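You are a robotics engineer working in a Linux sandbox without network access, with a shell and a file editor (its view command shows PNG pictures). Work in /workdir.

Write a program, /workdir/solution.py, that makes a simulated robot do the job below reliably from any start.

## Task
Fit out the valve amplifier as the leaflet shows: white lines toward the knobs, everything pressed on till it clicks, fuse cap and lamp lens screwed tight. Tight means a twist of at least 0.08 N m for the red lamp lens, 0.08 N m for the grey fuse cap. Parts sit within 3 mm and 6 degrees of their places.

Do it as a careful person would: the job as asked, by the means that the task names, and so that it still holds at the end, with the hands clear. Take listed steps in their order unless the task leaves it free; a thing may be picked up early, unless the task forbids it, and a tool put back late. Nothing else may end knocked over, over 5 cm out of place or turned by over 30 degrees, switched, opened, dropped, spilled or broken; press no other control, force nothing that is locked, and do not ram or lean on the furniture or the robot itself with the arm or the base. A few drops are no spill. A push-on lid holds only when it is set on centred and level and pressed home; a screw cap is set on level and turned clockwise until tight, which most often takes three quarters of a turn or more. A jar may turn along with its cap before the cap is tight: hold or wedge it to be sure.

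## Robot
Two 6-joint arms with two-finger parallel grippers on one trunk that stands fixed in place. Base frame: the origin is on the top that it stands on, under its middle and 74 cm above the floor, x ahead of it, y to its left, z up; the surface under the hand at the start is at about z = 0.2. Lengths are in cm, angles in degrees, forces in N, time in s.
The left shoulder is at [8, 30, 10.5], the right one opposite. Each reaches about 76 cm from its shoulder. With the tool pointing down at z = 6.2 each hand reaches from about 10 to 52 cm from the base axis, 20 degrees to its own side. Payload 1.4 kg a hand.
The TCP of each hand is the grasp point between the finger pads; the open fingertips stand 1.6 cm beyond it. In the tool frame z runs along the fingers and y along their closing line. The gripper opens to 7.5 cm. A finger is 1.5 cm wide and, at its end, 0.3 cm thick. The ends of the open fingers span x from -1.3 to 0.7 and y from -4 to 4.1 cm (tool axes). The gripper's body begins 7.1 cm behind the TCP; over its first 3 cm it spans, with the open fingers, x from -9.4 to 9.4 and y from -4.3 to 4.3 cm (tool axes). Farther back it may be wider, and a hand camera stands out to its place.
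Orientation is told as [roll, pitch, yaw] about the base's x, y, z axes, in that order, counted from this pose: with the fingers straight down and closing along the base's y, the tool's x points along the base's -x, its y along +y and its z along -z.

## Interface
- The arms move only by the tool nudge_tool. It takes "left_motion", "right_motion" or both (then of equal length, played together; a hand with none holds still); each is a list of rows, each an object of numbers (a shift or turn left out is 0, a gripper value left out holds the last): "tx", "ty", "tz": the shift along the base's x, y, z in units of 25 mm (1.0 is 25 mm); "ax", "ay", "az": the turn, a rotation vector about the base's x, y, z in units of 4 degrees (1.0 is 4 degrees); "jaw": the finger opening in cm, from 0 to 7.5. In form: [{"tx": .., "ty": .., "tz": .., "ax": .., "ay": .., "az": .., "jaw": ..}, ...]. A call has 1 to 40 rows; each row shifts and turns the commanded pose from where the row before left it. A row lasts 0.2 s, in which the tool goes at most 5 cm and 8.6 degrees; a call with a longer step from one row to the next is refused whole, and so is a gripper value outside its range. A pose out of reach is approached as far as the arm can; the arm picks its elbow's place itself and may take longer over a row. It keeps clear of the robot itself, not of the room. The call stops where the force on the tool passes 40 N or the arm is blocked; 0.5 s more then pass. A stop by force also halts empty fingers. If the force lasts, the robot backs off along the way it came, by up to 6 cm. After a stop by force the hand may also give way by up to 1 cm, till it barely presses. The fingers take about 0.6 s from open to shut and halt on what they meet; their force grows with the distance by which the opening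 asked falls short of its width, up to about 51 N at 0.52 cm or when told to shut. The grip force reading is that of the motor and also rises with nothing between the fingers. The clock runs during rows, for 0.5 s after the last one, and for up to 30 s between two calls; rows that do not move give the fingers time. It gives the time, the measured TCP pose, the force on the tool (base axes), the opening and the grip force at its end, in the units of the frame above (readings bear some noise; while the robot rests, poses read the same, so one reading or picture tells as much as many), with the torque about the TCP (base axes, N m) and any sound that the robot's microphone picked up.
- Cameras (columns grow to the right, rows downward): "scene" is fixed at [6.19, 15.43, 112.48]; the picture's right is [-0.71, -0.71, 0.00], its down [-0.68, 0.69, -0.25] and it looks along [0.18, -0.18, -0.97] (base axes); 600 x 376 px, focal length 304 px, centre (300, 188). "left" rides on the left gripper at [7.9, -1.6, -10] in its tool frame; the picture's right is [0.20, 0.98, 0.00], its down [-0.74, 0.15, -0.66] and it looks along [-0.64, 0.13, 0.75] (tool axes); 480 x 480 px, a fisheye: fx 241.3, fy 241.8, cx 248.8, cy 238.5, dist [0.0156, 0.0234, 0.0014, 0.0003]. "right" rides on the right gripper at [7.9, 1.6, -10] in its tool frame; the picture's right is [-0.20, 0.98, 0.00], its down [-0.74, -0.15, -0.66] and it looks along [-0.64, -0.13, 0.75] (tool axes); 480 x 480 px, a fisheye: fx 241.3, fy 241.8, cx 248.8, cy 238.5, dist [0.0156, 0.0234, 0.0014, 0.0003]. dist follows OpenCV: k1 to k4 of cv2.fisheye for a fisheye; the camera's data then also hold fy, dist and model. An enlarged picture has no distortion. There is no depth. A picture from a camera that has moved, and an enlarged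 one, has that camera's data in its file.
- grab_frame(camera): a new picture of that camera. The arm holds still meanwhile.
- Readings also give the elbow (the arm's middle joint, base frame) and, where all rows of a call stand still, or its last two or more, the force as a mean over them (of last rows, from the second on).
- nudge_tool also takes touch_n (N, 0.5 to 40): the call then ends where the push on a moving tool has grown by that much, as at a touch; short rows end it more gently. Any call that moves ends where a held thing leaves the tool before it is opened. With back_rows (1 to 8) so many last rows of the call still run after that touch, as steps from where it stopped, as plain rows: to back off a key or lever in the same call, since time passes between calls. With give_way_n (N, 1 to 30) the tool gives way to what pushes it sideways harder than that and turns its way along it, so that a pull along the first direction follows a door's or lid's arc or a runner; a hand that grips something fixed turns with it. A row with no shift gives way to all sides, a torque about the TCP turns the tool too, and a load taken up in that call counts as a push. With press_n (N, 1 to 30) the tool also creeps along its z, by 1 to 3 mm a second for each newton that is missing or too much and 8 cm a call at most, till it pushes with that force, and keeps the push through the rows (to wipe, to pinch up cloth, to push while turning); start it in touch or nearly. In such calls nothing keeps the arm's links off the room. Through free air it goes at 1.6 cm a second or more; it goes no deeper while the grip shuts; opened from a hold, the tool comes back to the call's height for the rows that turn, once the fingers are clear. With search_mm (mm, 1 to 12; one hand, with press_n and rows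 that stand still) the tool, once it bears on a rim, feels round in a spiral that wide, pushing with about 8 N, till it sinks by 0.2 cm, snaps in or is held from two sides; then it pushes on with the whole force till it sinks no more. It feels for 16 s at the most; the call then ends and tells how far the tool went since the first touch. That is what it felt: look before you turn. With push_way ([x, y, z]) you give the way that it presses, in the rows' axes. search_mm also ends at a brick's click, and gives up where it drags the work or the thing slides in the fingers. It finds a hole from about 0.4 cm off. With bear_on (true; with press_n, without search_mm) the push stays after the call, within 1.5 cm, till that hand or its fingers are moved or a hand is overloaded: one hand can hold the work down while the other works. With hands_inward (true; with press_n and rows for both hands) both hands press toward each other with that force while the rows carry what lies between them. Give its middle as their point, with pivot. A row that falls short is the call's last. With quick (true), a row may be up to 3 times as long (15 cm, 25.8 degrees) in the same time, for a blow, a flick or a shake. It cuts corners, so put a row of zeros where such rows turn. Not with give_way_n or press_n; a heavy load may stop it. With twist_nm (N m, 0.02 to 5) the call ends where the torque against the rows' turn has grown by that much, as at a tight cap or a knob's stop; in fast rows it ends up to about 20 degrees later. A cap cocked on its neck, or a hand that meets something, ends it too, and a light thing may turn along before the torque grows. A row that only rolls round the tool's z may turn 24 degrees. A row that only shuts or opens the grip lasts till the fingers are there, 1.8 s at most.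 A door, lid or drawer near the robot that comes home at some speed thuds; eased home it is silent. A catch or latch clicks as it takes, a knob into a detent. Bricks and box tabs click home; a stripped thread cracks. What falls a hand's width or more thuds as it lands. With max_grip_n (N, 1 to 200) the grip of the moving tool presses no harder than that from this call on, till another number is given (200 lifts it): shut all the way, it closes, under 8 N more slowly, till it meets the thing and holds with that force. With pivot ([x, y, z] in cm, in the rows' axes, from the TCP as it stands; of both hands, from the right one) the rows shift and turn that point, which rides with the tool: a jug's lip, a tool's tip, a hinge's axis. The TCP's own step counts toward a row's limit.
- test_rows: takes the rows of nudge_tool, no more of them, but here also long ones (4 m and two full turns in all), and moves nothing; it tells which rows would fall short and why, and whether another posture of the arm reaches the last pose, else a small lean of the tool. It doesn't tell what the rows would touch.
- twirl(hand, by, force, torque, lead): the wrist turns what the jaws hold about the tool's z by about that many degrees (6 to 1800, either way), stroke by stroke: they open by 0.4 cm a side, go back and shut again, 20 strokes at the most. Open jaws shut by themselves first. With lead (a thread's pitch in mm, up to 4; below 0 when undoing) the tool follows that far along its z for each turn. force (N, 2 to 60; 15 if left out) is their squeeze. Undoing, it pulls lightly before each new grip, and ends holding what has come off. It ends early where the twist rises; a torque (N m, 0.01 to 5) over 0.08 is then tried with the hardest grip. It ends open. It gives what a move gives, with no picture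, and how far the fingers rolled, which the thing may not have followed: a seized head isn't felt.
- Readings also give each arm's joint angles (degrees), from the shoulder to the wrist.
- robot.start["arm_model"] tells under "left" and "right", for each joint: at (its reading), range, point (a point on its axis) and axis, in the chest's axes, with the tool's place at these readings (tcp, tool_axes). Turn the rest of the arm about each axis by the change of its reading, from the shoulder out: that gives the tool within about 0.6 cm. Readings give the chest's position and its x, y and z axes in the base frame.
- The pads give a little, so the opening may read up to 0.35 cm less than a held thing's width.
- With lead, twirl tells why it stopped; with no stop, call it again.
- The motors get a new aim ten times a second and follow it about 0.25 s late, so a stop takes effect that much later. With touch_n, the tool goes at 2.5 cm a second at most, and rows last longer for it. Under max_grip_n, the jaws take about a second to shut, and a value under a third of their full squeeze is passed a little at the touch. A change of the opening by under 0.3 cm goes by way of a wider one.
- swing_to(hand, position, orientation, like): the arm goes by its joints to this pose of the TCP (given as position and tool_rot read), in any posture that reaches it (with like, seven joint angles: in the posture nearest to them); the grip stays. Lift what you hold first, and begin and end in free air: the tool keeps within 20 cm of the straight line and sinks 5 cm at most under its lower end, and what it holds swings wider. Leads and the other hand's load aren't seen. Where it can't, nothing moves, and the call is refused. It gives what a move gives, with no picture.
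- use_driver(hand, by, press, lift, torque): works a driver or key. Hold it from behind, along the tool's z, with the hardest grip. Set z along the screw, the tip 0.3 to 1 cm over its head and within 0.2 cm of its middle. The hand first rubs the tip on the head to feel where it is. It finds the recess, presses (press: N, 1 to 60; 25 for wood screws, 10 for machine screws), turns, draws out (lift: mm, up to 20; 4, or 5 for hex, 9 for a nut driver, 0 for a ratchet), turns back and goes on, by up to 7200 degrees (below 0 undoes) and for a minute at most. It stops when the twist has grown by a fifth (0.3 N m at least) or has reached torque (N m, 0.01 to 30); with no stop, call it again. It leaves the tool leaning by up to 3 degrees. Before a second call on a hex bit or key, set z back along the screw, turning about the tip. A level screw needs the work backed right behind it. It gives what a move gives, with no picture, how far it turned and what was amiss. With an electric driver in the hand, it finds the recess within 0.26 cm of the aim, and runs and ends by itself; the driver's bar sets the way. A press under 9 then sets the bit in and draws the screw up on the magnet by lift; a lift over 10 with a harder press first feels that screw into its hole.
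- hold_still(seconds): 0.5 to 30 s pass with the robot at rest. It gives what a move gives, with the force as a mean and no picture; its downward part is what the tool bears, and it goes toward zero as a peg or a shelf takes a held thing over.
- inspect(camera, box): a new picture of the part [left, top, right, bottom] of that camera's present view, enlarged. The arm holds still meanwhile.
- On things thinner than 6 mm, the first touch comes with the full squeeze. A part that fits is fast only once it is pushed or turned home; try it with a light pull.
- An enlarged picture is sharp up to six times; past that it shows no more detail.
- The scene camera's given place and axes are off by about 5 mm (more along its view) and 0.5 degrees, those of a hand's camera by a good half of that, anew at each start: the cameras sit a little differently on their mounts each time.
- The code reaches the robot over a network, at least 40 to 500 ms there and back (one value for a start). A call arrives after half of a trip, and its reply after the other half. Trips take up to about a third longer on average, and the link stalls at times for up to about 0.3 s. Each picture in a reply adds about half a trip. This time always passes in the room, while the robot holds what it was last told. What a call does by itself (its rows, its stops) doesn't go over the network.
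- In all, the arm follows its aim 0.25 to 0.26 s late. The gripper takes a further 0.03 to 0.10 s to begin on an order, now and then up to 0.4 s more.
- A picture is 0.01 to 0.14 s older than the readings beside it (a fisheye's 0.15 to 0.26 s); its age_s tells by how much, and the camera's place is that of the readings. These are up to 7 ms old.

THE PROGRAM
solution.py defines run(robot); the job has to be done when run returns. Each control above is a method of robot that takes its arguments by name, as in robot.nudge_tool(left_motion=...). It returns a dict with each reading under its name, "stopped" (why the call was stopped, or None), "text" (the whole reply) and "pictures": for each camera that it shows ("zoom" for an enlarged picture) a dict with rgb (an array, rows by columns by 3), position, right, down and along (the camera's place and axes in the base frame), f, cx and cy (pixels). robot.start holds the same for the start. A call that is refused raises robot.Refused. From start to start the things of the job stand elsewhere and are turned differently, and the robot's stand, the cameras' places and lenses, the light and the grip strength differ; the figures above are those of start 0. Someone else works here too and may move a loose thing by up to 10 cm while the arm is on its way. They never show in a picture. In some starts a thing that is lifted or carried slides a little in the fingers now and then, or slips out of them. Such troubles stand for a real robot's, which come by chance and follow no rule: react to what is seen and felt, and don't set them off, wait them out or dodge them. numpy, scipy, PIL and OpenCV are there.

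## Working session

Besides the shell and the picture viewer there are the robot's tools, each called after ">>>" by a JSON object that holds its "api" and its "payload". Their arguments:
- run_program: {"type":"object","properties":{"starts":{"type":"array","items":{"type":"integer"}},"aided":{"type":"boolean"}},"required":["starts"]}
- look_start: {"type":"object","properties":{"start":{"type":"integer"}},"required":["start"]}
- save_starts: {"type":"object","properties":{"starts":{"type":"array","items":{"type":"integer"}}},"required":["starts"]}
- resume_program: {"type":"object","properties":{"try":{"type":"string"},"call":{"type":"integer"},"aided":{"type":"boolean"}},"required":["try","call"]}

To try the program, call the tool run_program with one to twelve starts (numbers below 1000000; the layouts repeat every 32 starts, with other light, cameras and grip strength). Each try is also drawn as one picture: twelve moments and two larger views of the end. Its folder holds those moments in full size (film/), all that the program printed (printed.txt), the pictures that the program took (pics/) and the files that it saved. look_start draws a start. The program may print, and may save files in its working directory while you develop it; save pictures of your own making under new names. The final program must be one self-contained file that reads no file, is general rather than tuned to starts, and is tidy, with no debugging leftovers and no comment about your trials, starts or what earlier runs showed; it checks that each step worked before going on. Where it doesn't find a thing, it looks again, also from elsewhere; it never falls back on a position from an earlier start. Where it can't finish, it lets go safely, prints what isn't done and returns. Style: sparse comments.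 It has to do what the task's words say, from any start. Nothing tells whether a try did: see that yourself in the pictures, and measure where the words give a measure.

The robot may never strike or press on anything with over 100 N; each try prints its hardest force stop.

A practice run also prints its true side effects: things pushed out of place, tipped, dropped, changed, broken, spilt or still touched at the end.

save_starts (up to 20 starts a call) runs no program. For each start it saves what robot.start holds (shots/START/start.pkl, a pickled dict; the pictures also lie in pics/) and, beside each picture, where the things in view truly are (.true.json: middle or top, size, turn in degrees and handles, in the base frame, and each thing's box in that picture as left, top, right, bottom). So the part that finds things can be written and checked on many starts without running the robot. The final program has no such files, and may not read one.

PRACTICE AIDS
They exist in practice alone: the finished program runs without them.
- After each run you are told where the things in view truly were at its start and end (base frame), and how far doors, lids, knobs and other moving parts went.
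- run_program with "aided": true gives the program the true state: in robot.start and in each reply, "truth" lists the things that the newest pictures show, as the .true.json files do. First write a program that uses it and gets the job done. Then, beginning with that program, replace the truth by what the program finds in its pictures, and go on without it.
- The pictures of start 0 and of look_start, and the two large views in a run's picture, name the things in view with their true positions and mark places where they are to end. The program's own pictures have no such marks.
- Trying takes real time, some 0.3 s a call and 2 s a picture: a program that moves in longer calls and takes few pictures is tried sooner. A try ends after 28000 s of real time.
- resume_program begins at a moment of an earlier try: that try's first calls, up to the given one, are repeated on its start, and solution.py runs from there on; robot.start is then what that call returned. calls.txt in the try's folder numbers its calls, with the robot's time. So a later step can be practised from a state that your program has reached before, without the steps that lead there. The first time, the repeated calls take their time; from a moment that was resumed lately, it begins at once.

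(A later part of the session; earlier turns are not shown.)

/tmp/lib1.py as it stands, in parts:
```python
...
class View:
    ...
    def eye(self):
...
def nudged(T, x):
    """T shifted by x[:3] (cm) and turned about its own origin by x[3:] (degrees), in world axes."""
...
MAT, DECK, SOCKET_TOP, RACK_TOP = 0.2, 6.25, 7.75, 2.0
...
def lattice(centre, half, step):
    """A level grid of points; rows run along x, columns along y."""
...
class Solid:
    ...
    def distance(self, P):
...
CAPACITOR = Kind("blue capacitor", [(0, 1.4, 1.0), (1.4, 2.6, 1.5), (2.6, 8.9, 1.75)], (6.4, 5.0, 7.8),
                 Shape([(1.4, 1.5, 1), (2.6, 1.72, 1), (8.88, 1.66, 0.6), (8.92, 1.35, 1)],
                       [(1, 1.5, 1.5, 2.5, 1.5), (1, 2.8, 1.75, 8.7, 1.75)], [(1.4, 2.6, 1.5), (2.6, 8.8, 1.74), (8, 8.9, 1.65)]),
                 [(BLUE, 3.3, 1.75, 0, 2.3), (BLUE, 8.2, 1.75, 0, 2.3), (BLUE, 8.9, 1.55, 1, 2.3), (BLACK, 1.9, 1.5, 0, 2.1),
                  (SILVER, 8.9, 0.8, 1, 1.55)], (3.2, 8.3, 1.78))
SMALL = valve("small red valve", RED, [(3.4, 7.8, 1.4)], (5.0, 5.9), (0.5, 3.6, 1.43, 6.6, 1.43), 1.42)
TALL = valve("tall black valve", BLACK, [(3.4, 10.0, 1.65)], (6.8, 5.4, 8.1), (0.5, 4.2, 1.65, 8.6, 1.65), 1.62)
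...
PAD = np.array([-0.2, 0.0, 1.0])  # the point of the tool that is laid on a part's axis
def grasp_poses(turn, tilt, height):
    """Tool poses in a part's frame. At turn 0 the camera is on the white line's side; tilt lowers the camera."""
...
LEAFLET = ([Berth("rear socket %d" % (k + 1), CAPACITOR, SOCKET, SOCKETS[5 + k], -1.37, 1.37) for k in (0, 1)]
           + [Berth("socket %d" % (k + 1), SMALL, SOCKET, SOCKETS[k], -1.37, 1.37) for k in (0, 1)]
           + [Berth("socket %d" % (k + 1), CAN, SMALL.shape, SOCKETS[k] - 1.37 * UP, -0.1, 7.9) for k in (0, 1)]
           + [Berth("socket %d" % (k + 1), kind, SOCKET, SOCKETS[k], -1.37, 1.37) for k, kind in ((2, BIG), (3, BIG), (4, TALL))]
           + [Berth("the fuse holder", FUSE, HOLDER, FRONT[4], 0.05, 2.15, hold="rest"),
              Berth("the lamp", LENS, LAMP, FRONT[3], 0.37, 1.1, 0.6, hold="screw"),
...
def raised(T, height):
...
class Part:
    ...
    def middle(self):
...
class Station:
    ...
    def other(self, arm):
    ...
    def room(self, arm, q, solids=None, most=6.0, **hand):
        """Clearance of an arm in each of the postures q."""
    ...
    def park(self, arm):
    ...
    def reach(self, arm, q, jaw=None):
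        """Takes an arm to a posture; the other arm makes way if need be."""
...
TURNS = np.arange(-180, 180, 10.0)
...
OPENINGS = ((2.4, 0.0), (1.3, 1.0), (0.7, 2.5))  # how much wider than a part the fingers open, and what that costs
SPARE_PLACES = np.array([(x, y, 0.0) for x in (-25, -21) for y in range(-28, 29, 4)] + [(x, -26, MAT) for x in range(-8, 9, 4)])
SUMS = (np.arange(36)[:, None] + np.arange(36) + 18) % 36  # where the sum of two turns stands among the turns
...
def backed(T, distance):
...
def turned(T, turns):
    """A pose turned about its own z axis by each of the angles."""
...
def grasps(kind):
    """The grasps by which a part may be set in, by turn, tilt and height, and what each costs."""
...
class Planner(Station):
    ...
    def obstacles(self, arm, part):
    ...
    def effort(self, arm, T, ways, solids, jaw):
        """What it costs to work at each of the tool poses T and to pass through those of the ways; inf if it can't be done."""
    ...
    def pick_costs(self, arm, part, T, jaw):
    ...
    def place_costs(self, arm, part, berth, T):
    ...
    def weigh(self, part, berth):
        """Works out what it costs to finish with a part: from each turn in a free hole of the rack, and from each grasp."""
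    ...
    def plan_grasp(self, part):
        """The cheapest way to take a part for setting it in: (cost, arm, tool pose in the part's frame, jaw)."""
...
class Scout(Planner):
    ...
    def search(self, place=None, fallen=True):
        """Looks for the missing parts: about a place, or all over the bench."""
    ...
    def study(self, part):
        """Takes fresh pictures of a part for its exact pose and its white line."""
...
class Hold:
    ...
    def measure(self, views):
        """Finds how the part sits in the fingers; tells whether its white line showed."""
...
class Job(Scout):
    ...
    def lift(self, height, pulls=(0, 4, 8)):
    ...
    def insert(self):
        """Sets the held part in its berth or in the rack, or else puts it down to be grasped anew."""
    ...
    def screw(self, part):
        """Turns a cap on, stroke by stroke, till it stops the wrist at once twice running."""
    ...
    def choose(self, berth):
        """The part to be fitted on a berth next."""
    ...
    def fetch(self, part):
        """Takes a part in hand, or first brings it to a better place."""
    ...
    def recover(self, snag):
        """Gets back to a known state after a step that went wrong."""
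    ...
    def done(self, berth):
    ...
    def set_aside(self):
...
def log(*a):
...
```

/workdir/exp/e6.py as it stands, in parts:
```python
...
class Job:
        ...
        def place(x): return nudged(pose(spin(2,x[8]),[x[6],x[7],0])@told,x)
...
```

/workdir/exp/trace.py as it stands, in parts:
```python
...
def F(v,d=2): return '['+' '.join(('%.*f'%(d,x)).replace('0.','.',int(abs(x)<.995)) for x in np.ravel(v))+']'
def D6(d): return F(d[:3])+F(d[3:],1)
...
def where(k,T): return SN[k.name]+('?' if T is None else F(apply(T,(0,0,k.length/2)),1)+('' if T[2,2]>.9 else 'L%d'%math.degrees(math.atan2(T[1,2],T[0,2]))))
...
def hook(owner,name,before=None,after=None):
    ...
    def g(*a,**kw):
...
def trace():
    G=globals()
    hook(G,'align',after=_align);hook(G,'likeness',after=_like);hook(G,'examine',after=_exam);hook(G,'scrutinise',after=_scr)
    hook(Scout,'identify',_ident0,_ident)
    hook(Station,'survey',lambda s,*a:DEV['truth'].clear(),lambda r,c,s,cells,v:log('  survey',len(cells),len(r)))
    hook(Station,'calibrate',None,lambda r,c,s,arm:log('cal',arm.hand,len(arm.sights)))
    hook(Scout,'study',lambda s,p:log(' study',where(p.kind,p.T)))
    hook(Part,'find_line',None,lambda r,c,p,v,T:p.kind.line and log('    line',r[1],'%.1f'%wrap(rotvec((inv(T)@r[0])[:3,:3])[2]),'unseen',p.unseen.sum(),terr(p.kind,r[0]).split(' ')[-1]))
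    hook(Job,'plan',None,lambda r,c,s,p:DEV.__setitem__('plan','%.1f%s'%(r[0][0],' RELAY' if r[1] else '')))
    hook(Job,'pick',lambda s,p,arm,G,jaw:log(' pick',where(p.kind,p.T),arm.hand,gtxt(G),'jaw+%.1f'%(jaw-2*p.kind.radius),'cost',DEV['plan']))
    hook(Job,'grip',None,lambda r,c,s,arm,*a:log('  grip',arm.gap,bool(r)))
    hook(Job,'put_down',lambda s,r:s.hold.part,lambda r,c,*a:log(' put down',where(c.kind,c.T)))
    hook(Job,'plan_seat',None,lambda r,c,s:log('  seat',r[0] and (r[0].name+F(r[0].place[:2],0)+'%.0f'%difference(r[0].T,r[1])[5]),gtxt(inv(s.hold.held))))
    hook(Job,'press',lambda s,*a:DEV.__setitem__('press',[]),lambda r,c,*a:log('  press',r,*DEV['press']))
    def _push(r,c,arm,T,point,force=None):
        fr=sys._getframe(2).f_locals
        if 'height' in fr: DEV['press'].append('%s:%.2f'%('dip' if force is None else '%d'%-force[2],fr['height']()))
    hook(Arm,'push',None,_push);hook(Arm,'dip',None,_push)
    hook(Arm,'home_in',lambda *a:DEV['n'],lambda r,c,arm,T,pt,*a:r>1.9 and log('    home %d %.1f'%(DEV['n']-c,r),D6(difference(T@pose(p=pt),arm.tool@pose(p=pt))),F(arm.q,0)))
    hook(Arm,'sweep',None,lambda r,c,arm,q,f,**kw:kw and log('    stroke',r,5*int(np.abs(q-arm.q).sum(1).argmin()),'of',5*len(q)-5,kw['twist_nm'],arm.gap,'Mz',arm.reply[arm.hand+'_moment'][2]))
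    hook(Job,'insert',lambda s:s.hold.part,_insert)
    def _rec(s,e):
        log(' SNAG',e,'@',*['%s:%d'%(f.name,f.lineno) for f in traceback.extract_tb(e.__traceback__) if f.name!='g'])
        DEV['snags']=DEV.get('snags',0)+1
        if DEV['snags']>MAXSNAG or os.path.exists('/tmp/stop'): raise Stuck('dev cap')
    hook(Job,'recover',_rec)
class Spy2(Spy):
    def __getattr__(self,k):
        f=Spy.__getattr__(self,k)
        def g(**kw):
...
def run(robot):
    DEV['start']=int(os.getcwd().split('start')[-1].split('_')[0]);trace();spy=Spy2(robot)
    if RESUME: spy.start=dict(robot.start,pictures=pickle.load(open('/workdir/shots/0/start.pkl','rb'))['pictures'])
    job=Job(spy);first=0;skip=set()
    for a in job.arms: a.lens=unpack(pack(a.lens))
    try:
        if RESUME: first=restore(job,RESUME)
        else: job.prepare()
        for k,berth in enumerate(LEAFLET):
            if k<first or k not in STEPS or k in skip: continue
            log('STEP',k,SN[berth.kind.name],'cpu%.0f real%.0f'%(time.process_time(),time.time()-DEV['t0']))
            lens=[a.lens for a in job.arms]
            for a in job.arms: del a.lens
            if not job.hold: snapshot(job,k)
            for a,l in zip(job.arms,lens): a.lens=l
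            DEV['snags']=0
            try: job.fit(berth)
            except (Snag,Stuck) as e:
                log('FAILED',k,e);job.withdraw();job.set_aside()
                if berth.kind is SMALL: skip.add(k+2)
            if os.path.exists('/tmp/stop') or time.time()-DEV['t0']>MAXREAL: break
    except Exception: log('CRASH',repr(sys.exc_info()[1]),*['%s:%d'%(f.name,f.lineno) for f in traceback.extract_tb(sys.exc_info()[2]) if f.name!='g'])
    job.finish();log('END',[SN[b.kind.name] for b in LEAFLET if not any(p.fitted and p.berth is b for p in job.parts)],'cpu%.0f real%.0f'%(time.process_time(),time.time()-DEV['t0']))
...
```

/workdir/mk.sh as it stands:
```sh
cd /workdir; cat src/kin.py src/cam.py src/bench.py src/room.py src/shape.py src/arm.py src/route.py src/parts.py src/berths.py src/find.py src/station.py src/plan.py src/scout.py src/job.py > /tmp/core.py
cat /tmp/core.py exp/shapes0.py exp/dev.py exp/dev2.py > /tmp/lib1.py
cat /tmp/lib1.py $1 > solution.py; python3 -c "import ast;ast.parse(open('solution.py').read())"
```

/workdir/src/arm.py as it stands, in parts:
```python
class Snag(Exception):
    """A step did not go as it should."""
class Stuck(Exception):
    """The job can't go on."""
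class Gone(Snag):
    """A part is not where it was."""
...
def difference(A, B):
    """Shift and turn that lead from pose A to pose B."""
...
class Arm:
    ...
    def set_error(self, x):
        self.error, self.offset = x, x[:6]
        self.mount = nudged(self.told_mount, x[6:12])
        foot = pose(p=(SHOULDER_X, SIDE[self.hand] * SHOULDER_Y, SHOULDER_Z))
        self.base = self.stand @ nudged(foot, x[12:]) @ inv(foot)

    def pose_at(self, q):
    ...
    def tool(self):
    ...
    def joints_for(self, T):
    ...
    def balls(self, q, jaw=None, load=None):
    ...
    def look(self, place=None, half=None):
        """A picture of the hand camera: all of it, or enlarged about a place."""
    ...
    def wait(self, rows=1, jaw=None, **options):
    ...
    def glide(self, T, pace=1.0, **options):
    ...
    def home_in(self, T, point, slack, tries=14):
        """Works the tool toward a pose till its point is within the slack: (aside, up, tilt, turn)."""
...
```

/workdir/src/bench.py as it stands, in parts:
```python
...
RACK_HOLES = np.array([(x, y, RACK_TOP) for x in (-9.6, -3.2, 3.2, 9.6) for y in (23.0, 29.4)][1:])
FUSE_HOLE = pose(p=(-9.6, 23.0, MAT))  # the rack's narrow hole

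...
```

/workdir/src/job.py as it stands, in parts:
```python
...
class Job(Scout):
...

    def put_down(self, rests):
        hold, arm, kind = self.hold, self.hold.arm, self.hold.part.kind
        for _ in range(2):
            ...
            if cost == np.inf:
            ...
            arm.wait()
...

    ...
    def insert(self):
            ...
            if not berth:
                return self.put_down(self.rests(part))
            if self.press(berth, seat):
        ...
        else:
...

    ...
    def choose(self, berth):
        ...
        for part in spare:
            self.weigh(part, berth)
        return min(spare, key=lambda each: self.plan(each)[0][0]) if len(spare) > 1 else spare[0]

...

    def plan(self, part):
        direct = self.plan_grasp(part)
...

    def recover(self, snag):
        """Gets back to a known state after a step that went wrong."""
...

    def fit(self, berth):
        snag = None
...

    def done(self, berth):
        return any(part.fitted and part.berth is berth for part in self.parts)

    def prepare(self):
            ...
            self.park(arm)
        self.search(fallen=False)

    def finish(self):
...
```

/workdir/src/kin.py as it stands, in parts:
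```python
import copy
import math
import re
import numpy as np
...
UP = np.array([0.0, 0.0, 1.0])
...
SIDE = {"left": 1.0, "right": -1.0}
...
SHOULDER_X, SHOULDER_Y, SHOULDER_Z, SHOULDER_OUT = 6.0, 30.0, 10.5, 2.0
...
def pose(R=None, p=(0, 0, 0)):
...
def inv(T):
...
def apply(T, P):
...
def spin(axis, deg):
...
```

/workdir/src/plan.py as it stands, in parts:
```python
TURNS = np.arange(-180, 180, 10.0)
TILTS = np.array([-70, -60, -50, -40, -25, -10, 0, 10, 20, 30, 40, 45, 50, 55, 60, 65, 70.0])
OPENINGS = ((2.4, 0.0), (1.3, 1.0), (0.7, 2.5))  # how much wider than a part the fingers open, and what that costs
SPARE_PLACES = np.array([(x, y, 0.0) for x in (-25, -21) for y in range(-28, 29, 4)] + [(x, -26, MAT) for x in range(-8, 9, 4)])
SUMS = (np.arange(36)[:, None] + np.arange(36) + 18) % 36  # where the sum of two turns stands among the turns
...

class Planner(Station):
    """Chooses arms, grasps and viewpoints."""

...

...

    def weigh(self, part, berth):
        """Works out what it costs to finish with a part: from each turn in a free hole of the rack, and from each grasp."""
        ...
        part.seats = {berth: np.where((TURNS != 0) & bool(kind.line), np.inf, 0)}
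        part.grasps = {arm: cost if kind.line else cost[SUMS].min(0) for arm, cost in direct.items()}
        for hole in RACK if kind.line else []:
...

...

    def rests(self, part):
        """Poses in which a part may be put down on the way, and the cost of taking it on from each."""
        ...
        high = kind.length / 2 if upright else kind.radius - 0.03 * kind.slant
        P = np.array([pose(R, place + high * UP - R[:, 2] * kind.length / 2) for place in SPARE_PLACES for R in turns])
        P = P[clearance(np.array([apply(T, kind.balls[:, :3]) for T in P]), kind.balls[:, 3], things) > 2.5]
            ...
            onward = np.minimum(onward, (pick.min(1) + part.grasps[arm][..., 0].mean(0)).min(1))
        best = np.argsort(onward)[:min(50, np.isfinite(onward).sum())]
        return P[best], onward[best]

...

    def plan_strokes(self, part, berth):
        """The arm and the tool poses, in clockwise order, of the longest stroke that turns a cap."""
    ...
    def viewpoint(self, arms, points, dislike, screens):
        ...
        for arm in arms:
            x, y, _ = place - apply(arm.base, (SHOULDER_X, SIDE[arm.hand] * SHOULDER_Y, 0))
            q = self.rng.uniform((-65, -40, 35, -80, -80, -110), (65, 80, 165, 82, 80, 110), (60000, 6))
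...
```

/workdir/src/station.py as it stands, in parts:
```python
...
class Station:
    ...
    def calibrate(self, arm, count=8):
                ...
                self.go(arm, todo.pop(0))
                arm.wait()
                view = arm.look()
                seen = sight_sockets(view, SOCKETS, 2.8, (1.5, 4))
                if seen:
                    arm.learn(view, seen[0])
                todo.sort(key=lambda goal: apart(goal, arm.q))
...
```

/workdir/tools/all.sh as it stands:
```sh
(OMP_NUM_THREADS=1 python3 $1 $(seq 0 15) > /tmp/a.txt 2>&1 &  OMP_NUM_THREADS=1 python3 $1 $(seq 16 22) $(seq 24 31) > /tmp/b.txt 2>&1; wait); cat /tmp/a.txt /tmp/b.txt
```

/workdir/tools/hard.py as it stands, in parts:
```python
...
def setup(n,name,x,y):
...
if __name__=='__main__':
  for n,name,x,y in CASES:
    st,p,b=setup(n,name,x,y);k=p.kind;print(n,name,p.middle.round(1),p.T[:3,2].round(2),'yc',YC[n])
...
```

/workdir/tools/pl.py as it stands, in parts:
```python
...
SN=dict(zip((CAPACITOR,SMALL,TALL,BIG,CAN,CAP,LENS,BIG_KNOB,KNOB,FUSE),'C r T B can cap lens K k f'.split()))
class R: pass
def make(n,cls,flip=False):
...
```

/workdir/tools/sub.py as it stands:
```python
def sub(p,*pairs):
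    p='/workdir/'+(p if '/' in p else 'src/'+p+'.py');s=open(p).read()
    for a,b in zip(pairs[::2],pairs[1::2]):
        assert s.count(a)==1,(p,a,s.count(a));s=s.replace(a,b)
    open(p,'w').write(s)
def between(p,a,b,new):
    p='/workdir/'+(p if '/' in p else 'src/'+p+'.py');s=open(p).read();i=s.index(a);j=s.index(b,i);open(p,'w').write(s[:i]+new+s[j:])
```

```bash
cd /workdir && cat > /tmp/e.py <<'EOF'
import sys;sys.path[:0]=['/workdir/tools']
from sub import *
between('plan','''        best = np.argsort(onward)[:min(50''','''    def plan_strokes''','''        return P[onward < np.inf], onward[onward < np.inf]

    def plan_rest(self, arm, part, G, rests):
        """The cheapest tool pose for putting down a part that is held by the grasp G, and its cost."""
        turns = TURNS[::18 if part.kind.line else 1] - math.degrees(math.atan2(-G[0, 1], G[1, 1]))
        T = rests[0][:, None] @ turned(np.eye(4), turns) @ G
        cost = self.pick_costs(arm, part, T, 2 * part.kind.radius + 1.6) + rests[1][:, None]
        return (cost.min(), T.reshape(-1, 4, 4)[cost.argmin()]) if cost.size else (np.inf, None)

    def plan_relay(self, part, rests, shallow):
        """Like plan_grasp, for bringing a part to one of the rests first; the fingers stop so many cm short."""
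        kind, best, step = part.kind, (np.inf, None, None, None), 5.0 if shallow else 10.0
        heights = kind.grips + (kind.length - 0.6,) if part.upright else np.linspace(0.22, 0.88, 7) * kind.length
        turn, tilt, height = np.meshgrid(np.arange(-180, 180, step), np.arange(-140, 141, step), heights, indexing="ij")
        G = backed(grasp_poses(turn, tilt, height), shallow)
        for arm in self.arms:
            pick = np.array([self.pick_costs(arm, part, part.T @ G, 2 * kind.radius + gap) + extra for gap, extra in OPENINGS])
            pick += np.abs(height - kind.grips[0]) / 2.5 + 2 * (np.abs(height / kind.length - 0.54) > 0.3) + 4 * shallow
            for count, flat in enumerate(np.argsort(pick.min((0, 1)), axis=None)[:60]):
                j, k = np.unravel_index(flat, pick.shape[2:])
                wide, i = np.unravel_index(pick[..., j, k].argmin(), pick.shape[:2])
                cost = 1.5 * pick[wide, i, j, k] + 4
                if cost + count / 2 < best[0]:
                    cost += self.plan_rest(arm, part, G[i, j, k], rests)[0]
                    if cost < best[0]:
                        best = cost, arm, G[i, j, k], 2 * kind.radius + OPENINGS[wide][0]
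        return best

    def plan(self, part):
        """What plan_grasp or plan_relay gives, whichever is cheaper; and for the latter, the rests."""
        best, rests = (self.plan_grasp(part), None), None
        for shallow, dear in ((0.0, 15 if part.kind.line else 8), (0.3, 30), (0.6, 40)):
            if best[0][0] > dear and not part.berth:
                rests = rests or self.rests(part)
                best = min(best, (self.plan_relay(part, rests, shallow), rests), key=lambda each: each[0][0])
        return best

    def trail_costs(self, arm, part, trail, G):
        T = [each @ G for each in trail]
        return self.effort(arm, T[1], T, self.obstacles(arm, part), 2 * part.kind.radius)

    def plan_rake(self, part):
        """A long part whose foot can push a part out of the gap behind the chassis, and the poses for it to pass."""
        (x, y, _), best = part.middle, (np.inf, None, None)
        for way in (-1, 1):
            for poker in self.parts:
                if poker.kind in (SMALL, TALL, CAPACITOR) and poker.T is not None and poker is not part and not poker.fitted:
                    aside = math.copysign(2.05 - poker.kind.radius, x - GAP)
                    along = np.linspace(y - 4 * way, 22 * way, round((26 - y * way) / 2))
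                    trail = [pose(p=(GAP + aside * (k > 1), at, 0.8)) for k, at in enumerate(along)] + [pose(p=(GAP, 21 * way, 0.8))]
                    trail = [raised(trail[0], 7.5)] + trail + [raised(trail[-1], 7.5)]
                    G = grasps(poker.kind)[0]
                    poker.grasps = {arm: self.trail_costs(arm, poker, trail, G)[SUMS].min(0) for arm in self.arms}
                    cost = self.plan_grasp(poker)[0] + 20 * poker.kind.radius
                    if cost < best[0]:
                        best = cost, poker, trail
            if best[1]:
                return best[1:]
        raise Snag("nothing reaches the %s behind the chassis" % part.kind.name)

''')
between('job','''    def plan(self, part):''','''    def recover(''','''    def rake(self, part):
        """Pushes a part along the gap behind the chassis, which is too narrow for the fingers, and out of it."""
        poker, trail = self.plan_rake(part)
        self.study(poker)
        cost, arm, *grasp = self.plan_grasp(poker)
        if cost == np.inf:
            raise Snag("no hold on the " + poker.kind.name)
        self.weigh(poker, next(berth for berth in LEAFLET if berth.kind is poker.kind))
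        self.pick(poker, arm, *grasp)
        hold = self.hold
        for _ in range(2):
            G = turned(np.eye(4), TURNS) @ inv(hold.held)
            cost = self.trail_costs(arm, poker, trail, G)
            if cost.min() == np.inf:
                raise Snag("the %s is held askew" % poker.kind.name)
            G = G[cost.argmin()]
            self.park(self.other(arm))
            self.reach(arm, arm.joints_for(trail[0] @ G)[0])
            if self.review():
                break
        try:
            for T in trail[:-1]:
                arm.glide(T @ G, 0.4)
                if arm.home_in(T @ G, hold.held[:3, 3], (0.3, 0.2, 3, 5), 3) > 8:
                    break
        finally:
            self.lift(7.5)
        part.T = pose(p=hold.T[:3, 3])
        self.set_aside()
        raise Gone(part)

''')
sub('job','''            arm.wait()
            before = hold.held
            hold.measure([self.look(arm, apply(hold.T, kind.length / 2 * UP), 0.45 * kind.length + 2)])
            if before[:3, 2] @ hold.held[:3, 2] > 0.998:
''','''            if self.review():
''','''    def put_down(''','''    def review(self):
        """Looks at the held part with the hand's own camera; tells whether it points as was thought."""
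        hold, before, length = self.hold, self.hold.held, self.hold.part.kind.length
        hold.arm.wait()
        hold.measure([self.look(hold.arm, apply(hold.T, length / 2 * UP), 0.45 * length + 2)])
        return before[:3, 2] @ hold.held[:3, 2] > 0.998

    def put_down(''')
sub('bench','''FUSE_HOLE =''','''GAP = 13.65  # x of the gap between the chassis and the leaflet's stand
FUSE_HOLE =''')
EOF
python3 /tmp/e.py; sed -i 's/hook(Job,.plan.,None/hook(Planner,"plan",None/' exp/trace.py; sh mk.sh exp/trace.py; time sh tools/all.sh tools/pl2.py | awk 'NF>2'
cat > tools/rk.py <<'EOF'
import sys;sys.path[:0]=['tools']
from pl import *
for n,name,x,y in ((2,'k',14,-12),(4,'k',14,-16),(18,'lens',14,0)):
    st=make(n,Job);p=min((p for p in st.parts if SN[p.kind]==name),key=lambda p:np.hypot(*(p.middle[:2]-(x,y))))
    t=time.process_time()
    try: k,tr=st.plan_rake(p)
    except Snag as e: print(n,e);continue
    c,arm,G,jaw=st.plan_grasp(k);print(n,'%.1fs'%(time.process_time()-t),SN[k.kind],k.middle,k.upright,c,arm.hand,'tilt',math.degrees(math.atan2(-G[2,0],-G[2,2])),apply(G,PAD),len(tr),tr[-1][:3,3])
    for e in st.parts:
        if e.grasps: print('   ',SN[e.kind],[(a.hand,round(g.min(),1),int(np.isfinite(g[0]).sum())) for a,g in e.grasps.items()],round(st.plan_grasp(e)[0],1))
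EOF
python3 tools/rk.py
```

```text
1 8s CL36(23,27)23R
2 7s BL-3(-1,36)22R k(14,-12)inf
3 8s can(-22,-26)18R TL7(18,25)32R lens(-20,-15)11
4 7s k(14,-16)inf
5 7s CL86(-2,40)29R TL-138(-8,38)21
6 9s k(-21,-13)17 k(-22,-1)22R
7 8s TL162(-25,16)26R
9 11s can(-18,-10)10R BL-92(25,34)21R TL109(-20,1)22
10 8s rL172(-10,36)23R lens(-27,-3)8
11 9s can(-20,-20)29R BL0(9,35)21R BL-102(-20,36)28 TL38(-26,20)21
12 7s BL143(-26,16)24R
13 9s rL75(8,37)28R
15 11s CL-99(-4,38)20R rL-54(0,35)22R lens(-22,-17)9
16 9s CL-174(-18,20)21R
17 9s CL-55(12,38)inf
18 7s TL-101(18,35)22R lens(14,0)inf
20 6s CL112(-24,15)25R
21 9s rL-101(-28,17)30R BL29(18,27)22R
22 8s TL-46(-17,11)22R
25 9s C(-20,30)20 BL-83(-24,5)21R TL-21(19,37)21R
26 10s BL-124(19,34)24R
27 8s can(-18,-13)9
28 6s BL-3(8,35)23R TL-106(-24,19)22R
29 7s BL9(3,35)22R TL-50(23,41)28R
30 9s can(-18,-17)10R BL73(24,36)20R k(-20,-11)10
31 8s rL0(20,31)22R TL-160(-31,24)20R cap(-20,-12)11
2 nothing reaches the small black knob behind the chassis
4 nothing reaches the small black knob behind the chassis
18 nothing reaches the red lamp lens behind the chassis
real	2m14.529s
user	4m13.588s
sys	0m0.510s
```

```bash
cd /workdir && cat > /tmp/t.py <<'EOF'
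import sys;sys.path[:0]=['tools']
from pl import *
for n,name,x,y in ((2,'k',14,-12),(4,'k',14,-16),(18,'lens',14,0)):
    st=make(n,Job);p=min((p for p in st.parts if SN[p.kind]==name),key=lambda p:np.hypot(*(p.middle[:2]-(x,y))))
    print(n,[(SN[e.kind],bool(e.upright)) for e in st.parts if e.kind.line])
    for k in (SMALL,CAPACITOR,TALL):
      H=list(k.grips)+[k.length-1.0,k.length-.5]
      turn,tilt,h=np.meshgrid(np.arange(-180,180,10.),np.arange(-50,71,5.),H,indexing='ij');G=grasp_poses(turn,tilt,h)
      for arm in st.arms[1:]:
        S=st.obstacles(arm,p);C=np.full(turn.shape,9.);W=np.zeros(turn.shape+(2,),int)
        for yy in np.arange(y+4,-22,-3.):
            q,m=arm.joints_for(pose(p=(14,yy,.8))@G);ok=m>3;C[~ok]=-9
            P,r=arm.balls(q[ok],2*k.radius);d=np.array([s.distance(P.reshape(-1,3)).reshape(len(P),-1)-r for s in S]);c=d.min((0,2));w=np.c_[d.min(2).argmin(0),d.min(0).argmin(1)]
            W[ok]=np.where((c<C[ok])[:,None],w,W[ok]);C[ok]=np.minimum(C[ok],c)
        print('  ',SN[k],arm.hand,[('h%.1f'%H[j],'%.2f'%C[...,j].max(),int(turn[...,j].flat[C[...,j].argmax()]),int(tilt[...,j].flat[C[...,j].argmax()]),*map(int,W[:,:,j].reshape(-1,2)[C[...,j].argmax()])) for j in range(len(H))][-3:])
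EOF
python3 /tmp/t.py; ls runs/027*/ runs/026*/pics | head -40
```

```text
2 [('C', False), ('C', True), ('r', True), ('r', True), ('B', False), ('B', False), ('T', True)]
   r right [('h5.9', '0.08', -180, 15, 5, 43), ('h6.8', '0.29', -180, 15, 5, 39), ('h7.3', '0.39', -180, 15, 5, 17)]
   C right [('h7.8', '0.61', -180, 15, 5, 39), ('h7.9', '0.67', -180, 15, 5, 39), ('h8.4', '0.68', -180, 15, 5, 36)]
   T right [('h8.1', '0.68', -180, 15, 5, 14), ('h9.0', '0.78', -180, 15, 5, 36), ('h9.5', '1.02', -180, 15, 5, 14)]
4 [('C', True), ('C', True), ('r', True), ('r', True), ('B', False), ('B', True), ('T', False)]
   r right [('h5.9', '0.08', -180, 15, 5, 21), ('h6.8', '0.29', -180, 15, 5, 17), ('h7.3', '0.39', -180, 15, 5, 17)]
   C right [('h7.8', '0.61', -180, 15, 5, 17), ('h7.9', '0.67', -180, 15, 5, 17), ('h8.4', '0.95', -180, 10, 5, 14)]
   T right [('h8.1', '0.78', -180, 10, 7, 18), ('h9.0', '1.06', -180, 10, 5, 14), ('h9.5', '1.21', -180, 10, 5, 11)]
18 [('C', True), ('C', False), ('r', True), ('r', True), ('B', False), ('B', False), ('T', False)]
   r right [('h5.9', '-0.85', -180, 25, 5, 21), ('h6.8', '-0.52', -180, 25, 5, 39), ('h7.3', '-0.45', -180, 25, 5, 17)]
   C right [('h7.8', '-0.40', -170, 25, 5, 17), ('h7.9', '-0.30', -170, 25, 5, 17), ('h8.4', '-0.09', -180, 30, 5, 36)]
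   T right [('h8.1', '-0.23', -180, 30, 5, 39), ('h9.0', '-0.05', -180, 30, 5, 36), ('h9.5', '0.21', -180, 30, 5, 36)]
runs/026_start11/pics:
000_left.json
000_left.png
000_right.json
000_right.png
000_scene.json
000_scene.png
006_scene.json
006_scene.png
007_zoom.json
007_zoom.png
010_right.json
010_right.png
014_right.json
014_right.png
017_right.json
017_right.png
021_right.json
021_right.png
025_right.json
025_right.png
028_right.json
028_right.png
033_left.json
033_left.png
037_left.json
037_left.png
041_left.json
041_left.png
044_left.json
044_left.png
048_left.json
048_left.png
052_left.json
052_left.png
060_zoom.json
060_zoom.png
064_zoom.json
064_zoom.png
068_zoom.json
```

```bash
cd /workdir && cat > /tmp/e.py <<'EOF'
import sys;sys.path[:0]=['/workdir/tools']
from sub import *
sub('plan','0, 10, 20, 30, 40, 45','0, 10, 15, 20, 30, 40, 45',
'''for y in range(-28, 29, 4)] + [(x, -26, MAT) for x in range(-8, 9, 4)])''','''for y in range(-28, 37, 4)]
                        + [(x, y, MAT) for x in range(-14, 7, 5) for y in (-24, -31, -38)])''')
between('plan','''        for way in (-1, 1):''','''        raise Snag("nothing reaches''','''        for end in (-22, 22, y - 4, y + 4):
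            way = np.sign(end - y)
            along = np.linspace(y - 3.6 * way, end, round(abs(end - y) / 2 + 3))
            for poker in self.parts:
                if poker.kind in (SMALL, TALL, CAPACITOR) and poker.T is not None and not poker.fitted:
                    aside = math.copysign(2.15 - poker.kind.radius, x - GAP)
                    trail = [pose(p=(GAP + aside * (k > 1), at, 0.8)) for k, at in enumerate(along)] + [pose(p=(GAP, end - way, 0.8))]
                    trail = [raised(trail[0], 7.5)] + trail + [raised(trail[-1], 7.5)]
                    G = grasps(poker.kind)[0]
                    poker.grasps = {arm: self.trail_costs(arm, poker, trail, G)[SUMS].min(0) for arm in self.arms}
                    best = min(best, (self.plan_grasp(poker)[0] + 8 * poker.kind.radius, poker, trail), key=lambda each: each[0])
            if best[1]:
                return best[1:]
''')
EOF
python3 /tmp/e.py; sh mk.sh exp/trace.py; python3 tools/rk.py; python3 tools/pl2.py 17 5 3 13 21
```

```text
2 nothing reaches the small black knob behind the chassis
4 1.1s C [-22.6  23.3   4.5] True 2.3162253353323017 right tilt 14.999999999999998 [0.  0.  7.8] 9 [ 13.65 -21.     8.3 ]
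    C [('left', np.float64(inf), 0), ('right', np.float64(2.3), 1)] 2.3
    C [('left', np.float64(inf), 0), ('right', np.float64(2.3), 1)] inf
    r [('left', np.float64(inf), 0), ('right', np.float64(inf), 0)] inf
    r [('left', np.float64(inf), 0), ('right', np.float64(inf), 0)] inf
    T [('left', np.float64(inf), 0), ('right', np.float64(2.4), 2)] inf
18 3.3s C [-23.1  15.6   4.5] True 2.630626878993209 right tilt 40.0 [0.  0.  7.8] 8 [13.65 -2.5   8.3 ]
    C [('left', np.float64(2.5), 1), ('right', np.float64(2.5), 1)] 2.6
    C [('left', np.float64(2.5), 1), ('right', np.float64(2.5), 1)] inf
    r [('left', np.float64(inf), 0), ('right', np.float64(inf), 0)] inf
    r [('left', np.float64(inf), 0), ('right', np.float64(inf), 0)] inf
    T [('left', np.float64(3.3), 1), ('right', np.float64(1.7), 1)] inf
17 10s CL-55(12,38)inf
5 11s CL86(-2,40)29R TL-138(-8,38)21
3 12s can(-22,-26)18R TL7(18,25)32R lens(-20,-15)11
13 11s rL75(8,37)25R
21 11s rL-101(-28,17)21R BL29(18,27)22R
```

```bash
cd /workdir && cat > /tmp/t.py <<'EOF'
import sys;sys.path[:0]=['tools']
from pl import *
st=make(2,Job);p=min((p for p in st.parts if SN[p.kind]=='k'),key=lambda p:np.hypot(*(p.middle[:2]-(14,-12))));arm=st.arms[1];S=st.obstacles(arm,p)
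for tilt in (15,20,25,30):
  for z in (.8,4,7.4):
    o=[]
    for y in (4,0,-3,-6,-9,-12,-22):
        T=pose(p=(13.65+.4*(z<1),y,z))@grasp_poses(np.arange(140,221,10.),tilt,np.array(7.8));q,m=arm.joints_for(T);c=st.room(arm,q,S,jaw=3.5);i=np.argmax(np.minimum(c,.5)+np.minimum(m-4,0));o.append('%d:%.1f/%d'%(y,c[i],m[i]))
    print(tilt,z,*o,q[i].round())
st=make(17,Job);p=min((p for p in st.parts if SN[p.kind]=='C'),key=lambda p:np.hypot(*(p.middle[:2]-(12,38))))
print([(SN[e.kind],e.middle.round(0).tolist(),int(math.degrees(math.atan2(e.T[1,2],e.T[0,2])))) for e in st.parts])
EOF
python3 /tmp/t.py
```

```text
15 0.8 4:0.3/-33 0:1.0/-17 -3:1.1/5 -6:0.7/12 -9:0.7/16 -12:0.7/19 -22:1.1/18 [  8.  33.  67.  69. -11. -47.]
15 4 4:0.8/-43 0:3.3/-27 -3:2.7/-16 -6:1.4/4 -9:0.7/6 -12:0.7/10 -22:3.4/11 [  8.  33.  60.  77. -11. -47.]
15 7.4 4:2.5/-57 0:3.0/-41 -3:2.1/-30 -6:2.1/-21 -9:2.3/-13 -12:2.3/1 -22:4.9/5 [  8.  35.  50.  82.  -7. -27.]
20 0.8 4:0.4/-16 0:1.6/7 -3:0.7/10 -6:0.7/25 -9:0.5/27 -12:0.3/28 -22:1.1/24 [  9.  30.  73.  64. -15. -48.]
20 4 4:1.3/-26 0:3.8/-1 -3:1.9/4 -6:0.6/11 -9:0.6/16 -12:0.6/19 -22:3.6/17 [  9.  29.  66.  71. -15. -48.]
20 7.4 4:2.2/-40 0:4.6/-25 -3:4.0/-15 -6:2.8/5 -9:2.5/4 -12:2.3/5 -22:5.5/8 [  9.  32.  55.  80. -15. -48.]
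25 0.8 4:0.4/16 0:1.3/9 -3:0.9/11 -6:0.8/35 -9:0.2/36 -12:-0.1/37 -22:1.0/34 [ 10.  24.  82.  54. -16. -38.]
25 4 4:1.4/1 0:3.9/4 -3:1.8/9 -6:0.5/20 -9:0.5/24 -12:0.5/27 -22:3.6/22 [ 11.  26.  73.  65. -19. -48.]
25 7.4 4:2.1/-23 0:5.6/3 -3:3.4/8 -6:2.4/10 -9:2.3/10 -12:2.1/8 -22:5.5/14 [ 11.  27.  63.  74. -19. -48.]
30 0.8 4:0.6/31 0:1.3/19 -3:1.0/16 -6:1.0/45 -9:-0.2/45 -12:-0.5/45 -22:1.3/44 [ 11.  19.  92.  43. -15. -27.]
30 4 4:1.2/7 0:3.7/9 -3:2.0/7 -6:0.8/33 -9:0.8/36 -12:0.8/38 -22:2.6/28 [ 13.  22.  79.  60. -23. -49.]
30 7.4 4:2.5/5 0:5.5/12 -3:3.1/5 -6:2.3/12 -9:2.1/10 -12:1.9/7 -22:5.6/19 [ 13.  23.  69.  68. -23. -49.]
[('C', [12.0, 38.0, 2.0], -55), ('C', [-18.0, 28.0, 4.0], 0), ('r', [-3.0, 38.0, 4.0], 0), ('r', [-21.0, 2.0, 4.0], 0), ('can', [-13.0, -36.0, 4.0], 0), ('can', [16.0, -27.0, 4.0], 0), ('B', [10.0, 30.0, 6.0], 0), ('B', [-22.0, 17.0, 2.0], -42), ('T', [10.0, 23.0, 6.0], 0), ('cap', [15.0, -34.0, 1.0], 0), ('lens', [-16.0, -27.0, 1.0], 0), ('K', [-5.0, -29.0, 1.0], 0), ('k', [-3.0, -22.0, 1.0], 0), ('k', [-20.0, -6.0, 1.0], 0), ('f', [-10.0, 23.0, 2.0], 0)]
```

```bash
cd /workdir && cat > /tmp/e.py <<'EOF'
import sys;sys.path[:0]=['/workdir/tools']
from sub import *
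between('plan','''    def plan_rake''','''        raise Snag("nothing reaches''','''    def plan_rake(self, part):
        """A long part whose foot can push a part out of the gap behind the chassis, its grasps, and the poses for it to pass."""
        plans = []
        for ends in (np.array([-22, 22]), part.middle[1] + (-6, 6)):
            for arm, end, poker in itertools.product(self.arms, ends, self.parts):
                if poker.kind in (SMALL, TALL, CAPACITOR) and poker.T is not None and not poker.fitted:
                    trail = rake_trail(arm, poker.kind, part.middle, end)
                    cost = self.trail_costs(arm, poker, trail, grasps(poker.kind)[0])[SUMS].min(0)
                    poker.grasps = {arm: cost, self.other(arm): cost + np.inf}
                    plans.append((self.plan_grasp(poker)[0] + 0.3 * len(trail) + 4 * (end > 0), poker, poker.grasps, trail))
            if any(plan[0] < np.inf for plan in plans):
                return min(plans, key=lambda plan: plan[0])[1:]
''')
sub('plan','''class Planner''','''def rake_trail(arm, kind, place, end):
    """Poses of a long part that goes down behind a place in the gap, along the gap, and up; it leans toward the arm."""
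    way = np.sign(end - place[1])
    along = np.linspace(place[1] - 3.8 * way, end, round(abs(end - place[1]) / 2 + 3))
    aside = math.copysign(2.15 - kind.radius, place[0] - GAP)
    feet = [(GAP, along[0], 8.0)] + [(GAP + aside * (k > 1), y, 0.9) for k, y in enumerate(along)]
    feet += [(GAP, end - way, 0.9), (GAP, end - way, 8.0)]
    return [pose(spin(0, (y - arm.shoulder[1]) * (0.3 + 0.05 * z)), (x, y, z)) for x, y, z in feet]


class Planner''',
'place - apply(arm.base, (SHOULDER_X, SIDE[arm.hand] * SHOULDER_Y, 0))','place - arm.shoulder',
'''        return P[onward < np.inf], onward[onward < np.inf]''','''        return P, np.minimum(onward, 35)''')
sub('arm','''        self.base = self.stand @ nudged(foot, x[12:]) @ inv(foot)
''','''        self.base, self.shoulder = self.stand @ nudged(foot, x[12:]) @ inv(foot), (self.stand @ foot)[:3, 3]
''')
sub('kin','import math\n','import itertools\nimport math\n')
sub('job','poker, trail = self.plan_rake(part)','poker, poker.grasps, trail = self.plan_rake(part)')
EOF
python3 /tmp/e.py; sed -i 's/k,tr=st/k,k.grasps,tr=st/; /for e in st.parts:/,$d' tools/rk.py; sh mk.sh exp/trace.py; python3 tools/rk.py; python3 tools/pl2.py 17;  sed -i 's/for n,name,x,y in CASES:/for n,name,x,y in [c for c in CASES if str(c[0]) in sys.argv]:/' tools/hard.py; python3 tools/hard.py 17
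```

```text
2 nothing reaches the small black knob behind the chassis
4 5.3s C [-22.6  23.3   4.5] True 2.1243324500723406 right tilt 14.999999999999998 [0.  0.  7.8] 9 [ 13.65 -21.     8.  ]
18 4.5s C [-23.1  15.6   4.5] True 3.019077292624846 right tilt 14.999999999999998 [0.  0.  7.8] 17 [ 13.65 -21.     8.  ]
17 11s CL-55(12,38)inf
17 C [11.6 38.1  1.9] [ 0.57 -0.82  0.  ] yc -7.5
    left room 0.79 n>0 317 turn -180.0 tilt 135.0 h 6.0 lean 0.00 m 48 ball 2 table
    right room -3.84 n>0 0 turn 45.0 tilt -45.0 h 8.7 lean -0.71 m 3 ball 60 [26.  0.  4.]
```

```bash
cd /workdir && cat > /tmp/t.py <<'EOF'
import sys;sys.path[:0]=['tools']
from hard import *
st=make(2,Job);p=min((p for p in st.parts if SN[p.kind]=='k'),key=lambda p:np.hypot(*(p.middle[:2]-(14,-12))));arm=st.arms[1];S=st.obstacles(arm,p)
print([(SN[e.kind],e.middle.round(0).tolist()) for e in st.parts])
tr=rake_trail(arm,CAPACITOR,p.middle,-22)
for tilt in (10,15,20):
    T=np.array(tr)@grasp_poses(180,tilt,np.array(7.8));q,m=arm.joints_for(T);print(tilt,m.round(),st.room(arm,q,S,jaw=3.5).round(1))
st,p,b=setup(17,'C',12,38);arm=st.arms[0];S=st.obstacles(arm,p);st.weigh(p,b);R=st.rests(p);print(len(R[0]),(R[1]<35).sum())
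for tilt in (110,120,130,140):
    G=grasp_poses(-180,tilt,np.array(6.));T=p.T@G;T=np.array([T,backed(T,p.kind.standoff),raised(T,3)]);q,m=arm.joints_for(T);print(tilt,m.round(),st.room(arm,q,S,jaw=4.2).round(1),st.plan_rest(arm,p,G,R)[0])
    P,r=arm.balls(q,4.2);d=np.array([s.distance(P.reshape(-1,3)).reshape(len(P),-1)-r for s in S]);print('   ',[(S[a].T[:3,3].round().tolist(),int(j)) for a,j in zip(d.min(2).argmin(0),d.min(0).argmin(1))])
EOF
python3 /tmp/t.py
```

```text
[('C', [-13.0, 40.0, 2.0]), ('C', [-30.0, 19.0, 4.0]), ('r', [26.0, 30.0, 4.0]), ('r', [-24.0, -2.0, 4.0]), ('can', [-22.0, -15.0, 4.0]), ('can', [5.0, -21.0, 4.0]), ('B', [-1.0, 36.0, 2.0]), ('B', [15.0, 35.0, 2.0]), ('T', [10.0, 23.0, 6.0]), ('cap', [-16.0, -9.0, 1.0]), ('lens', [-1.0, -20.0, 1.0]), ('K', [7.0, -33.0, 1.0]), ('k', [16.0, -32.0, 1.0]), ('k', [14.0, -12.0, 1.0]), ('f', [-10.0, 23.0, 2.0])]
10 [-5. 14. 15. 14. 15. 15. 16. 16. 16. 17. -5.] [2.6 0.5 0.6 0.4 0.5 0.5 0.6 0.7 0.7 1.  5.1]
15 [10. 23. 24. 24. 24. 24. 25. 25. 25. 25.  7.] [2.6 0.1 0.2 0.7 0.7 0.7 1.3 1.5 1.6 1.9 5.4]
20 [20. 32. 32. 32. 33. 33. 33. 33. 33. 34. 17.] [ 2.6 -0.2 -0.1  0.5  0.5  0.5  1.1  1.6  1.7  1.9  5.4]
60 27
110 [38. 28. 32.] [-0.4  1.8  0.3] inf
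    [([10.0, 30.0, 8.0], 41), ([10.0, 30.0, 11.0], 37), ([10.0, 30.0, 11.0], 41)]
120 [47. 36. 40.] [-0.1  2.6  1.2] inf
    [([10.0, 30.0, 11.0], 40), ([11.0, 48.0, 2.0], 2), ([10.0, 30.0, 11.0], 41)]
130 [53. 44. 49.] [0.7 1.9 2.1] inf
    [([10.0, 30.0, 11.0], 40), ([11.0, 48.0, 2.0], 2), ([10.0, 30.0, 11.0], 37)]
140 [43. 41. 43.] [-0.2  1.3  2.7] inf
    [([4.0, 47.0, 0.0], 60), ([11.0, 48.0, 2.0], 2), ([11.0, 48.0, 2.0], 8)]
```

```bash
cd /workdir && cat > /tmp/e.py <<'EOF'
import sys;sys.path[:0]=['/workdir/tools']
from sub import *
between('plan','''SPARE_PLACES =''','''SUMS =''','''FRONT_PLACES = lattice((-23, 4, 0), (2, 32), 2.0)[::2, ::2].reshape(-1, 3)
ALL_PLACES = lattice((-1, -2, MAT / 2), (24, 38), 4.0).reshape(-1, 3)
''')
between('plan','''    def weigh(''','''        part.grasps = {arm: cost if''','''    def aim_for(self, part, berth):
        self.weigh(part, lambda arm, G: self.place_costs(arm, part, berth, berth.T @ G))
        part.seats = {berth: np.where((TURNS != 0) & bool(part.kind.line), np.inf, 0), **part.seats}

    def weigh(self, part, final_costs):
        """Works out what it costs to finish with a part: from each turn in a free hole of the rack, and from each grasp."""
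        kind, (G, awkward), part.seats = part.kind, grasps(part.kind), {}
        direct = {arm: final_costs(arm, G) + awkward for arm in self.arms}
''')
between('plan','''    def plan(self, part):''','''    def plan_strokes''','''    def plan(self, part):
        """What plan_grasp or plan_relay gives, whichever is cheaper; and for the latter, the rests."""
        best = self.plan_grasp(part), None
        for dear, places, shallows in ((15 if part.kind.line else 8, FRONT_PLACES, [0]), (25, ALL_PLACES, [0, 0.3, 0.6])):
            rests = None
            for shallow in shallows:
                if best[0][0] > dear + 25 * shallow and not part.berth:
                    rests = rests or self.rests(part, places)
                    best = min(best, (self.plan_relay(part, rests, shallow), rests), key=lambda each: each[0][0])
        return best

    def trail_costs(self, poker, place, end, arm, G):
        T = [each @ G for each in rake_trail(arm, poker.kind, place, end)]
        return self.effort(arm, T[1], T, self.obstacles(arm, poker), 2 * poker.kind.radius)

    def plan_rake(self, part):
        """A long part whose foot can push a part out of the gap behind the chassis, and the y to push it to."""
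        pokers = [each for each in self.parts if each.kind in (SMALL, TALL, CAPACITOR) and each.T is not None and not each.fitted]
        for end in (-22, 22):
            for poker in pokers:
                self.weigh(poker, lambda arm, G: self.trail_costs(poker, part.middle, end, arm, G)[SUMS].min(0))
            for choice in ([poker for poker in pokers if poker.upright], pokers):
                costs = [self.plan(poker)[0][0] for poker in choice]
                if min(costs, default=np.inf) < 40:
                    return choice[np.argmin(costs)], end
        raise Stuck("nothing reaches the %s behind the chassis" % part.kind.name)

''')
sub('plan','def rests(self, part):','def rests(self, part, places):','for place in SPARE_PLACES for','for place in places for')
sub('kin','import itertools\n','')
between('job','''    def rake(''','''    def recover(''','''    def rake(self, part):
        """Pushes a part along the gap behind the chassis, which is too narrow for the fingers, and out of it."""
        self.set_aside()
        poker, end = self.plan_rake(part)
        self.fetch(poker)
        if not self.hold:
            return
        hold, arm = self.hold, self.hold.arm
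        trail = rake_trail(arm, poker.kind, part.middle, end)
        for _ in range(2):
            G = turned(np.eye(4), TURNS) @ inv(hold.held)
            cost = self.trail_costs(poker, part.middle, end, arm, G)
            if cost.min() == np.inf:
                return
            G = G[cost.argmin()]
            self.park(self.other(arm))
            self.reach(arm, arm.joints_for(trail[0] @ G)[0])
            if self.review():
                break
        try:
            for T in trail[:-1]:
                arm.glide(T @ G, 0.4)
                if arm.home_in(T @ G, hold.held[:3, 3], (0.3, 0.2, 3, 5), 3) > 8:
                    break
        finally:
            arm.glide(pose(p=(hold.T - trail[-1])[:3, 3] * (0, 1, 0)) @ trail[-1] @ G, 0.6)
        part.T = pose(p=hold.T[:3, 3])
        self.set_aside()
        raise Gone(part)

''')
between('job','''    def fit(self, berth):''','''    def done(''','''    def persist(self, step, done):
        """Repeats a step, recovering from what goes wrong, till it has done its work."""
        snag = None
        for _ in range(14):
            try:
                if snag:
                    self.recover(snag)
                if done():
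                    return
                snag = None
                step()
            except Snag as trouble:
                snag = trouble
        if not done():
            raise Stuck(snag or "too many tries")

    def fit(self, berth):
        part = self.hold.part if self.hold else self.choose(berth)
        if not self.hold and not (part.berth is berth and berth.hold == "screw"):
            self.fetch(part)
        if self.hold:
            self.insert()
        if part.berth is berth and berth.hold == "screw":
            self.screw(part)

    def trapped(self):
        return [part for part in self.parts if part.T is not None and part.kind.length < 4
                and abs(part.middle[0] - GAP) < 2.5 and abs(part.middle[1]) < 20.5]

''')
sub('job','''            self.weigh(part, berth)
''','''            self.aim_for(part, berth)
''','self.put_down(self.rests(part))','self.put_down(self.rests(part, ALL_PLACES))',
'''            job.fit(berth)
''','''            job.persist(lambda: job.fit(berth), lambda: job.done(berth))
''',
'''        self.search(fallen=False)
''','''        for place in (None, np.array([GAP, 0, 0]), None):
            if any(part.T is None for part in self.parts):
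                self.search(place, fallen=False)
        self.persist(lambda: self.rake(self.trapped()[0]), lambda: not self.trapped())
''')
sub('exp/trace.py','try: job.fit(berth)','try: job.persist(lambda: job.fit(berth), lambda: job.done(berth))',
"    hook(Job,'recover',_rec)","""    hook(Job,'recover',_rec)
    hook(Job,'rake',lambda s,p:log(' RAKE',where(p.kind,p.T)))
    hook(Arm,'home_in',None,lambda r,c,arm,T,pt,*a:sys._getframe(2).f_code.co_name=='rake' and log('    trail',F(apply(T,pt),1),D6(difference(T@pose(p=pt),arm.tool@pose(p=pt))),arm.gap))""")
EOF
python3 /tmp/e.py; sed -i 's/k,k.grasps,tr=st/k,tr=st/; s/,len(tr),tr\[-1\]\[:3,3\]/,tr/; s/except Snag/except Stuck/' tools/rk.py; sed -i 's/st.weigh(/st.aim_for(/' tools/pl2.py; sh mk.sh exp/trace.py; python3 tools/names.py; python3 tools/rk.py;  time sh tools/all.sh tools/pl2.py | awk 'NF>2'
```

```text
undefined []
unused []
long []
2 5.9s T [ 9.6 23.   5.6] True 18.023889468714017 left tilt 20.0 [0.  0.  6.8] -22
4 5.5s C [-22.6  23.3   4.5] True 2.8909991167390072 right tilt 14.999999999999998 [0.  0.  7.8] -22
18 6.6s C [-23.1  15.6   4.5] True 3.7857439592915116 right tilt 14.999999999999998 [0.  0.  7.8] -22
1 10s CL36(23,27)23R
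2 11s BL-3(-1,36)22R k(14,-12)inf
3 12s can(-22,-26)18R TL7(18,25)32R lens(-20,-15)11
4 12s k(14,-16)inf
5 11s CL86(-2,40)28R TL-138(-8,38)21
6 16s k(-21,-13)17 k(-22,-1)22R
7 9s TL162(-25,16)26R
9 13s can(-18,-10)10R BL-92(25,34)21R TL109(-20,1)22
10 10s rL172(-10,36)23R lens(-27,-3)8
11 15s can(-20,-20)29R BL0(9,35)21R BL-102(-20,36)28 TL38(-26,20)21
12 11s BL143(-26,16)24R
13 14s rL75(8,37)25R
15 13s lens(-22,-17)9
16 10s CL-174(-18,20)21R
17 11s CL-55(12,38)26R
18 11s TL-101(18,35)22R lens(14,0)inf
20 10s CL112(-24,15)21R
21 14s rL-101(-28,17)22R BL29(18,27)22R
22 11s TL-46(-17,11)22R
25 9s C(-20,30)20 BL-83(-24,5)24R TL-21(19,37)21R
26 12s BL-124(19,34)24R
27 10s can(-18,-13)9
28 10s BL-3(8,35)23R TL-106(-24,19)22R
29 10s BL9(3,35)22R TL-50(23,41)23R
30 12s can(-18,-17)10R BL73(24,36)20R k(-20,-11)10
31 12s rL0(20,31)22R TL-160(-31,24)23R cap(-20,-12)11
real	3m6.333s
user	5m45.092s
sys	0m0.821s
```

```bash
cd /workdir && cat > /tmp/e.py <<'EOF'
import sys;sys.path[:0]=['/workdir/tools']
from sub import *
sub('job','''        part.T = pose(p=hold.T[:3, 3])
''','''        part.T = pose(p=hold.T[:3, 3])
        self.aim_for(poker, next(berth for berth in LEAFLET if berth.kind is poker.kind))
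''')
EOF
python3 /tmp/e.py; sh mk.sh exp/trace.py; rm -f /tmp/stop
```

```text
(no output)
```

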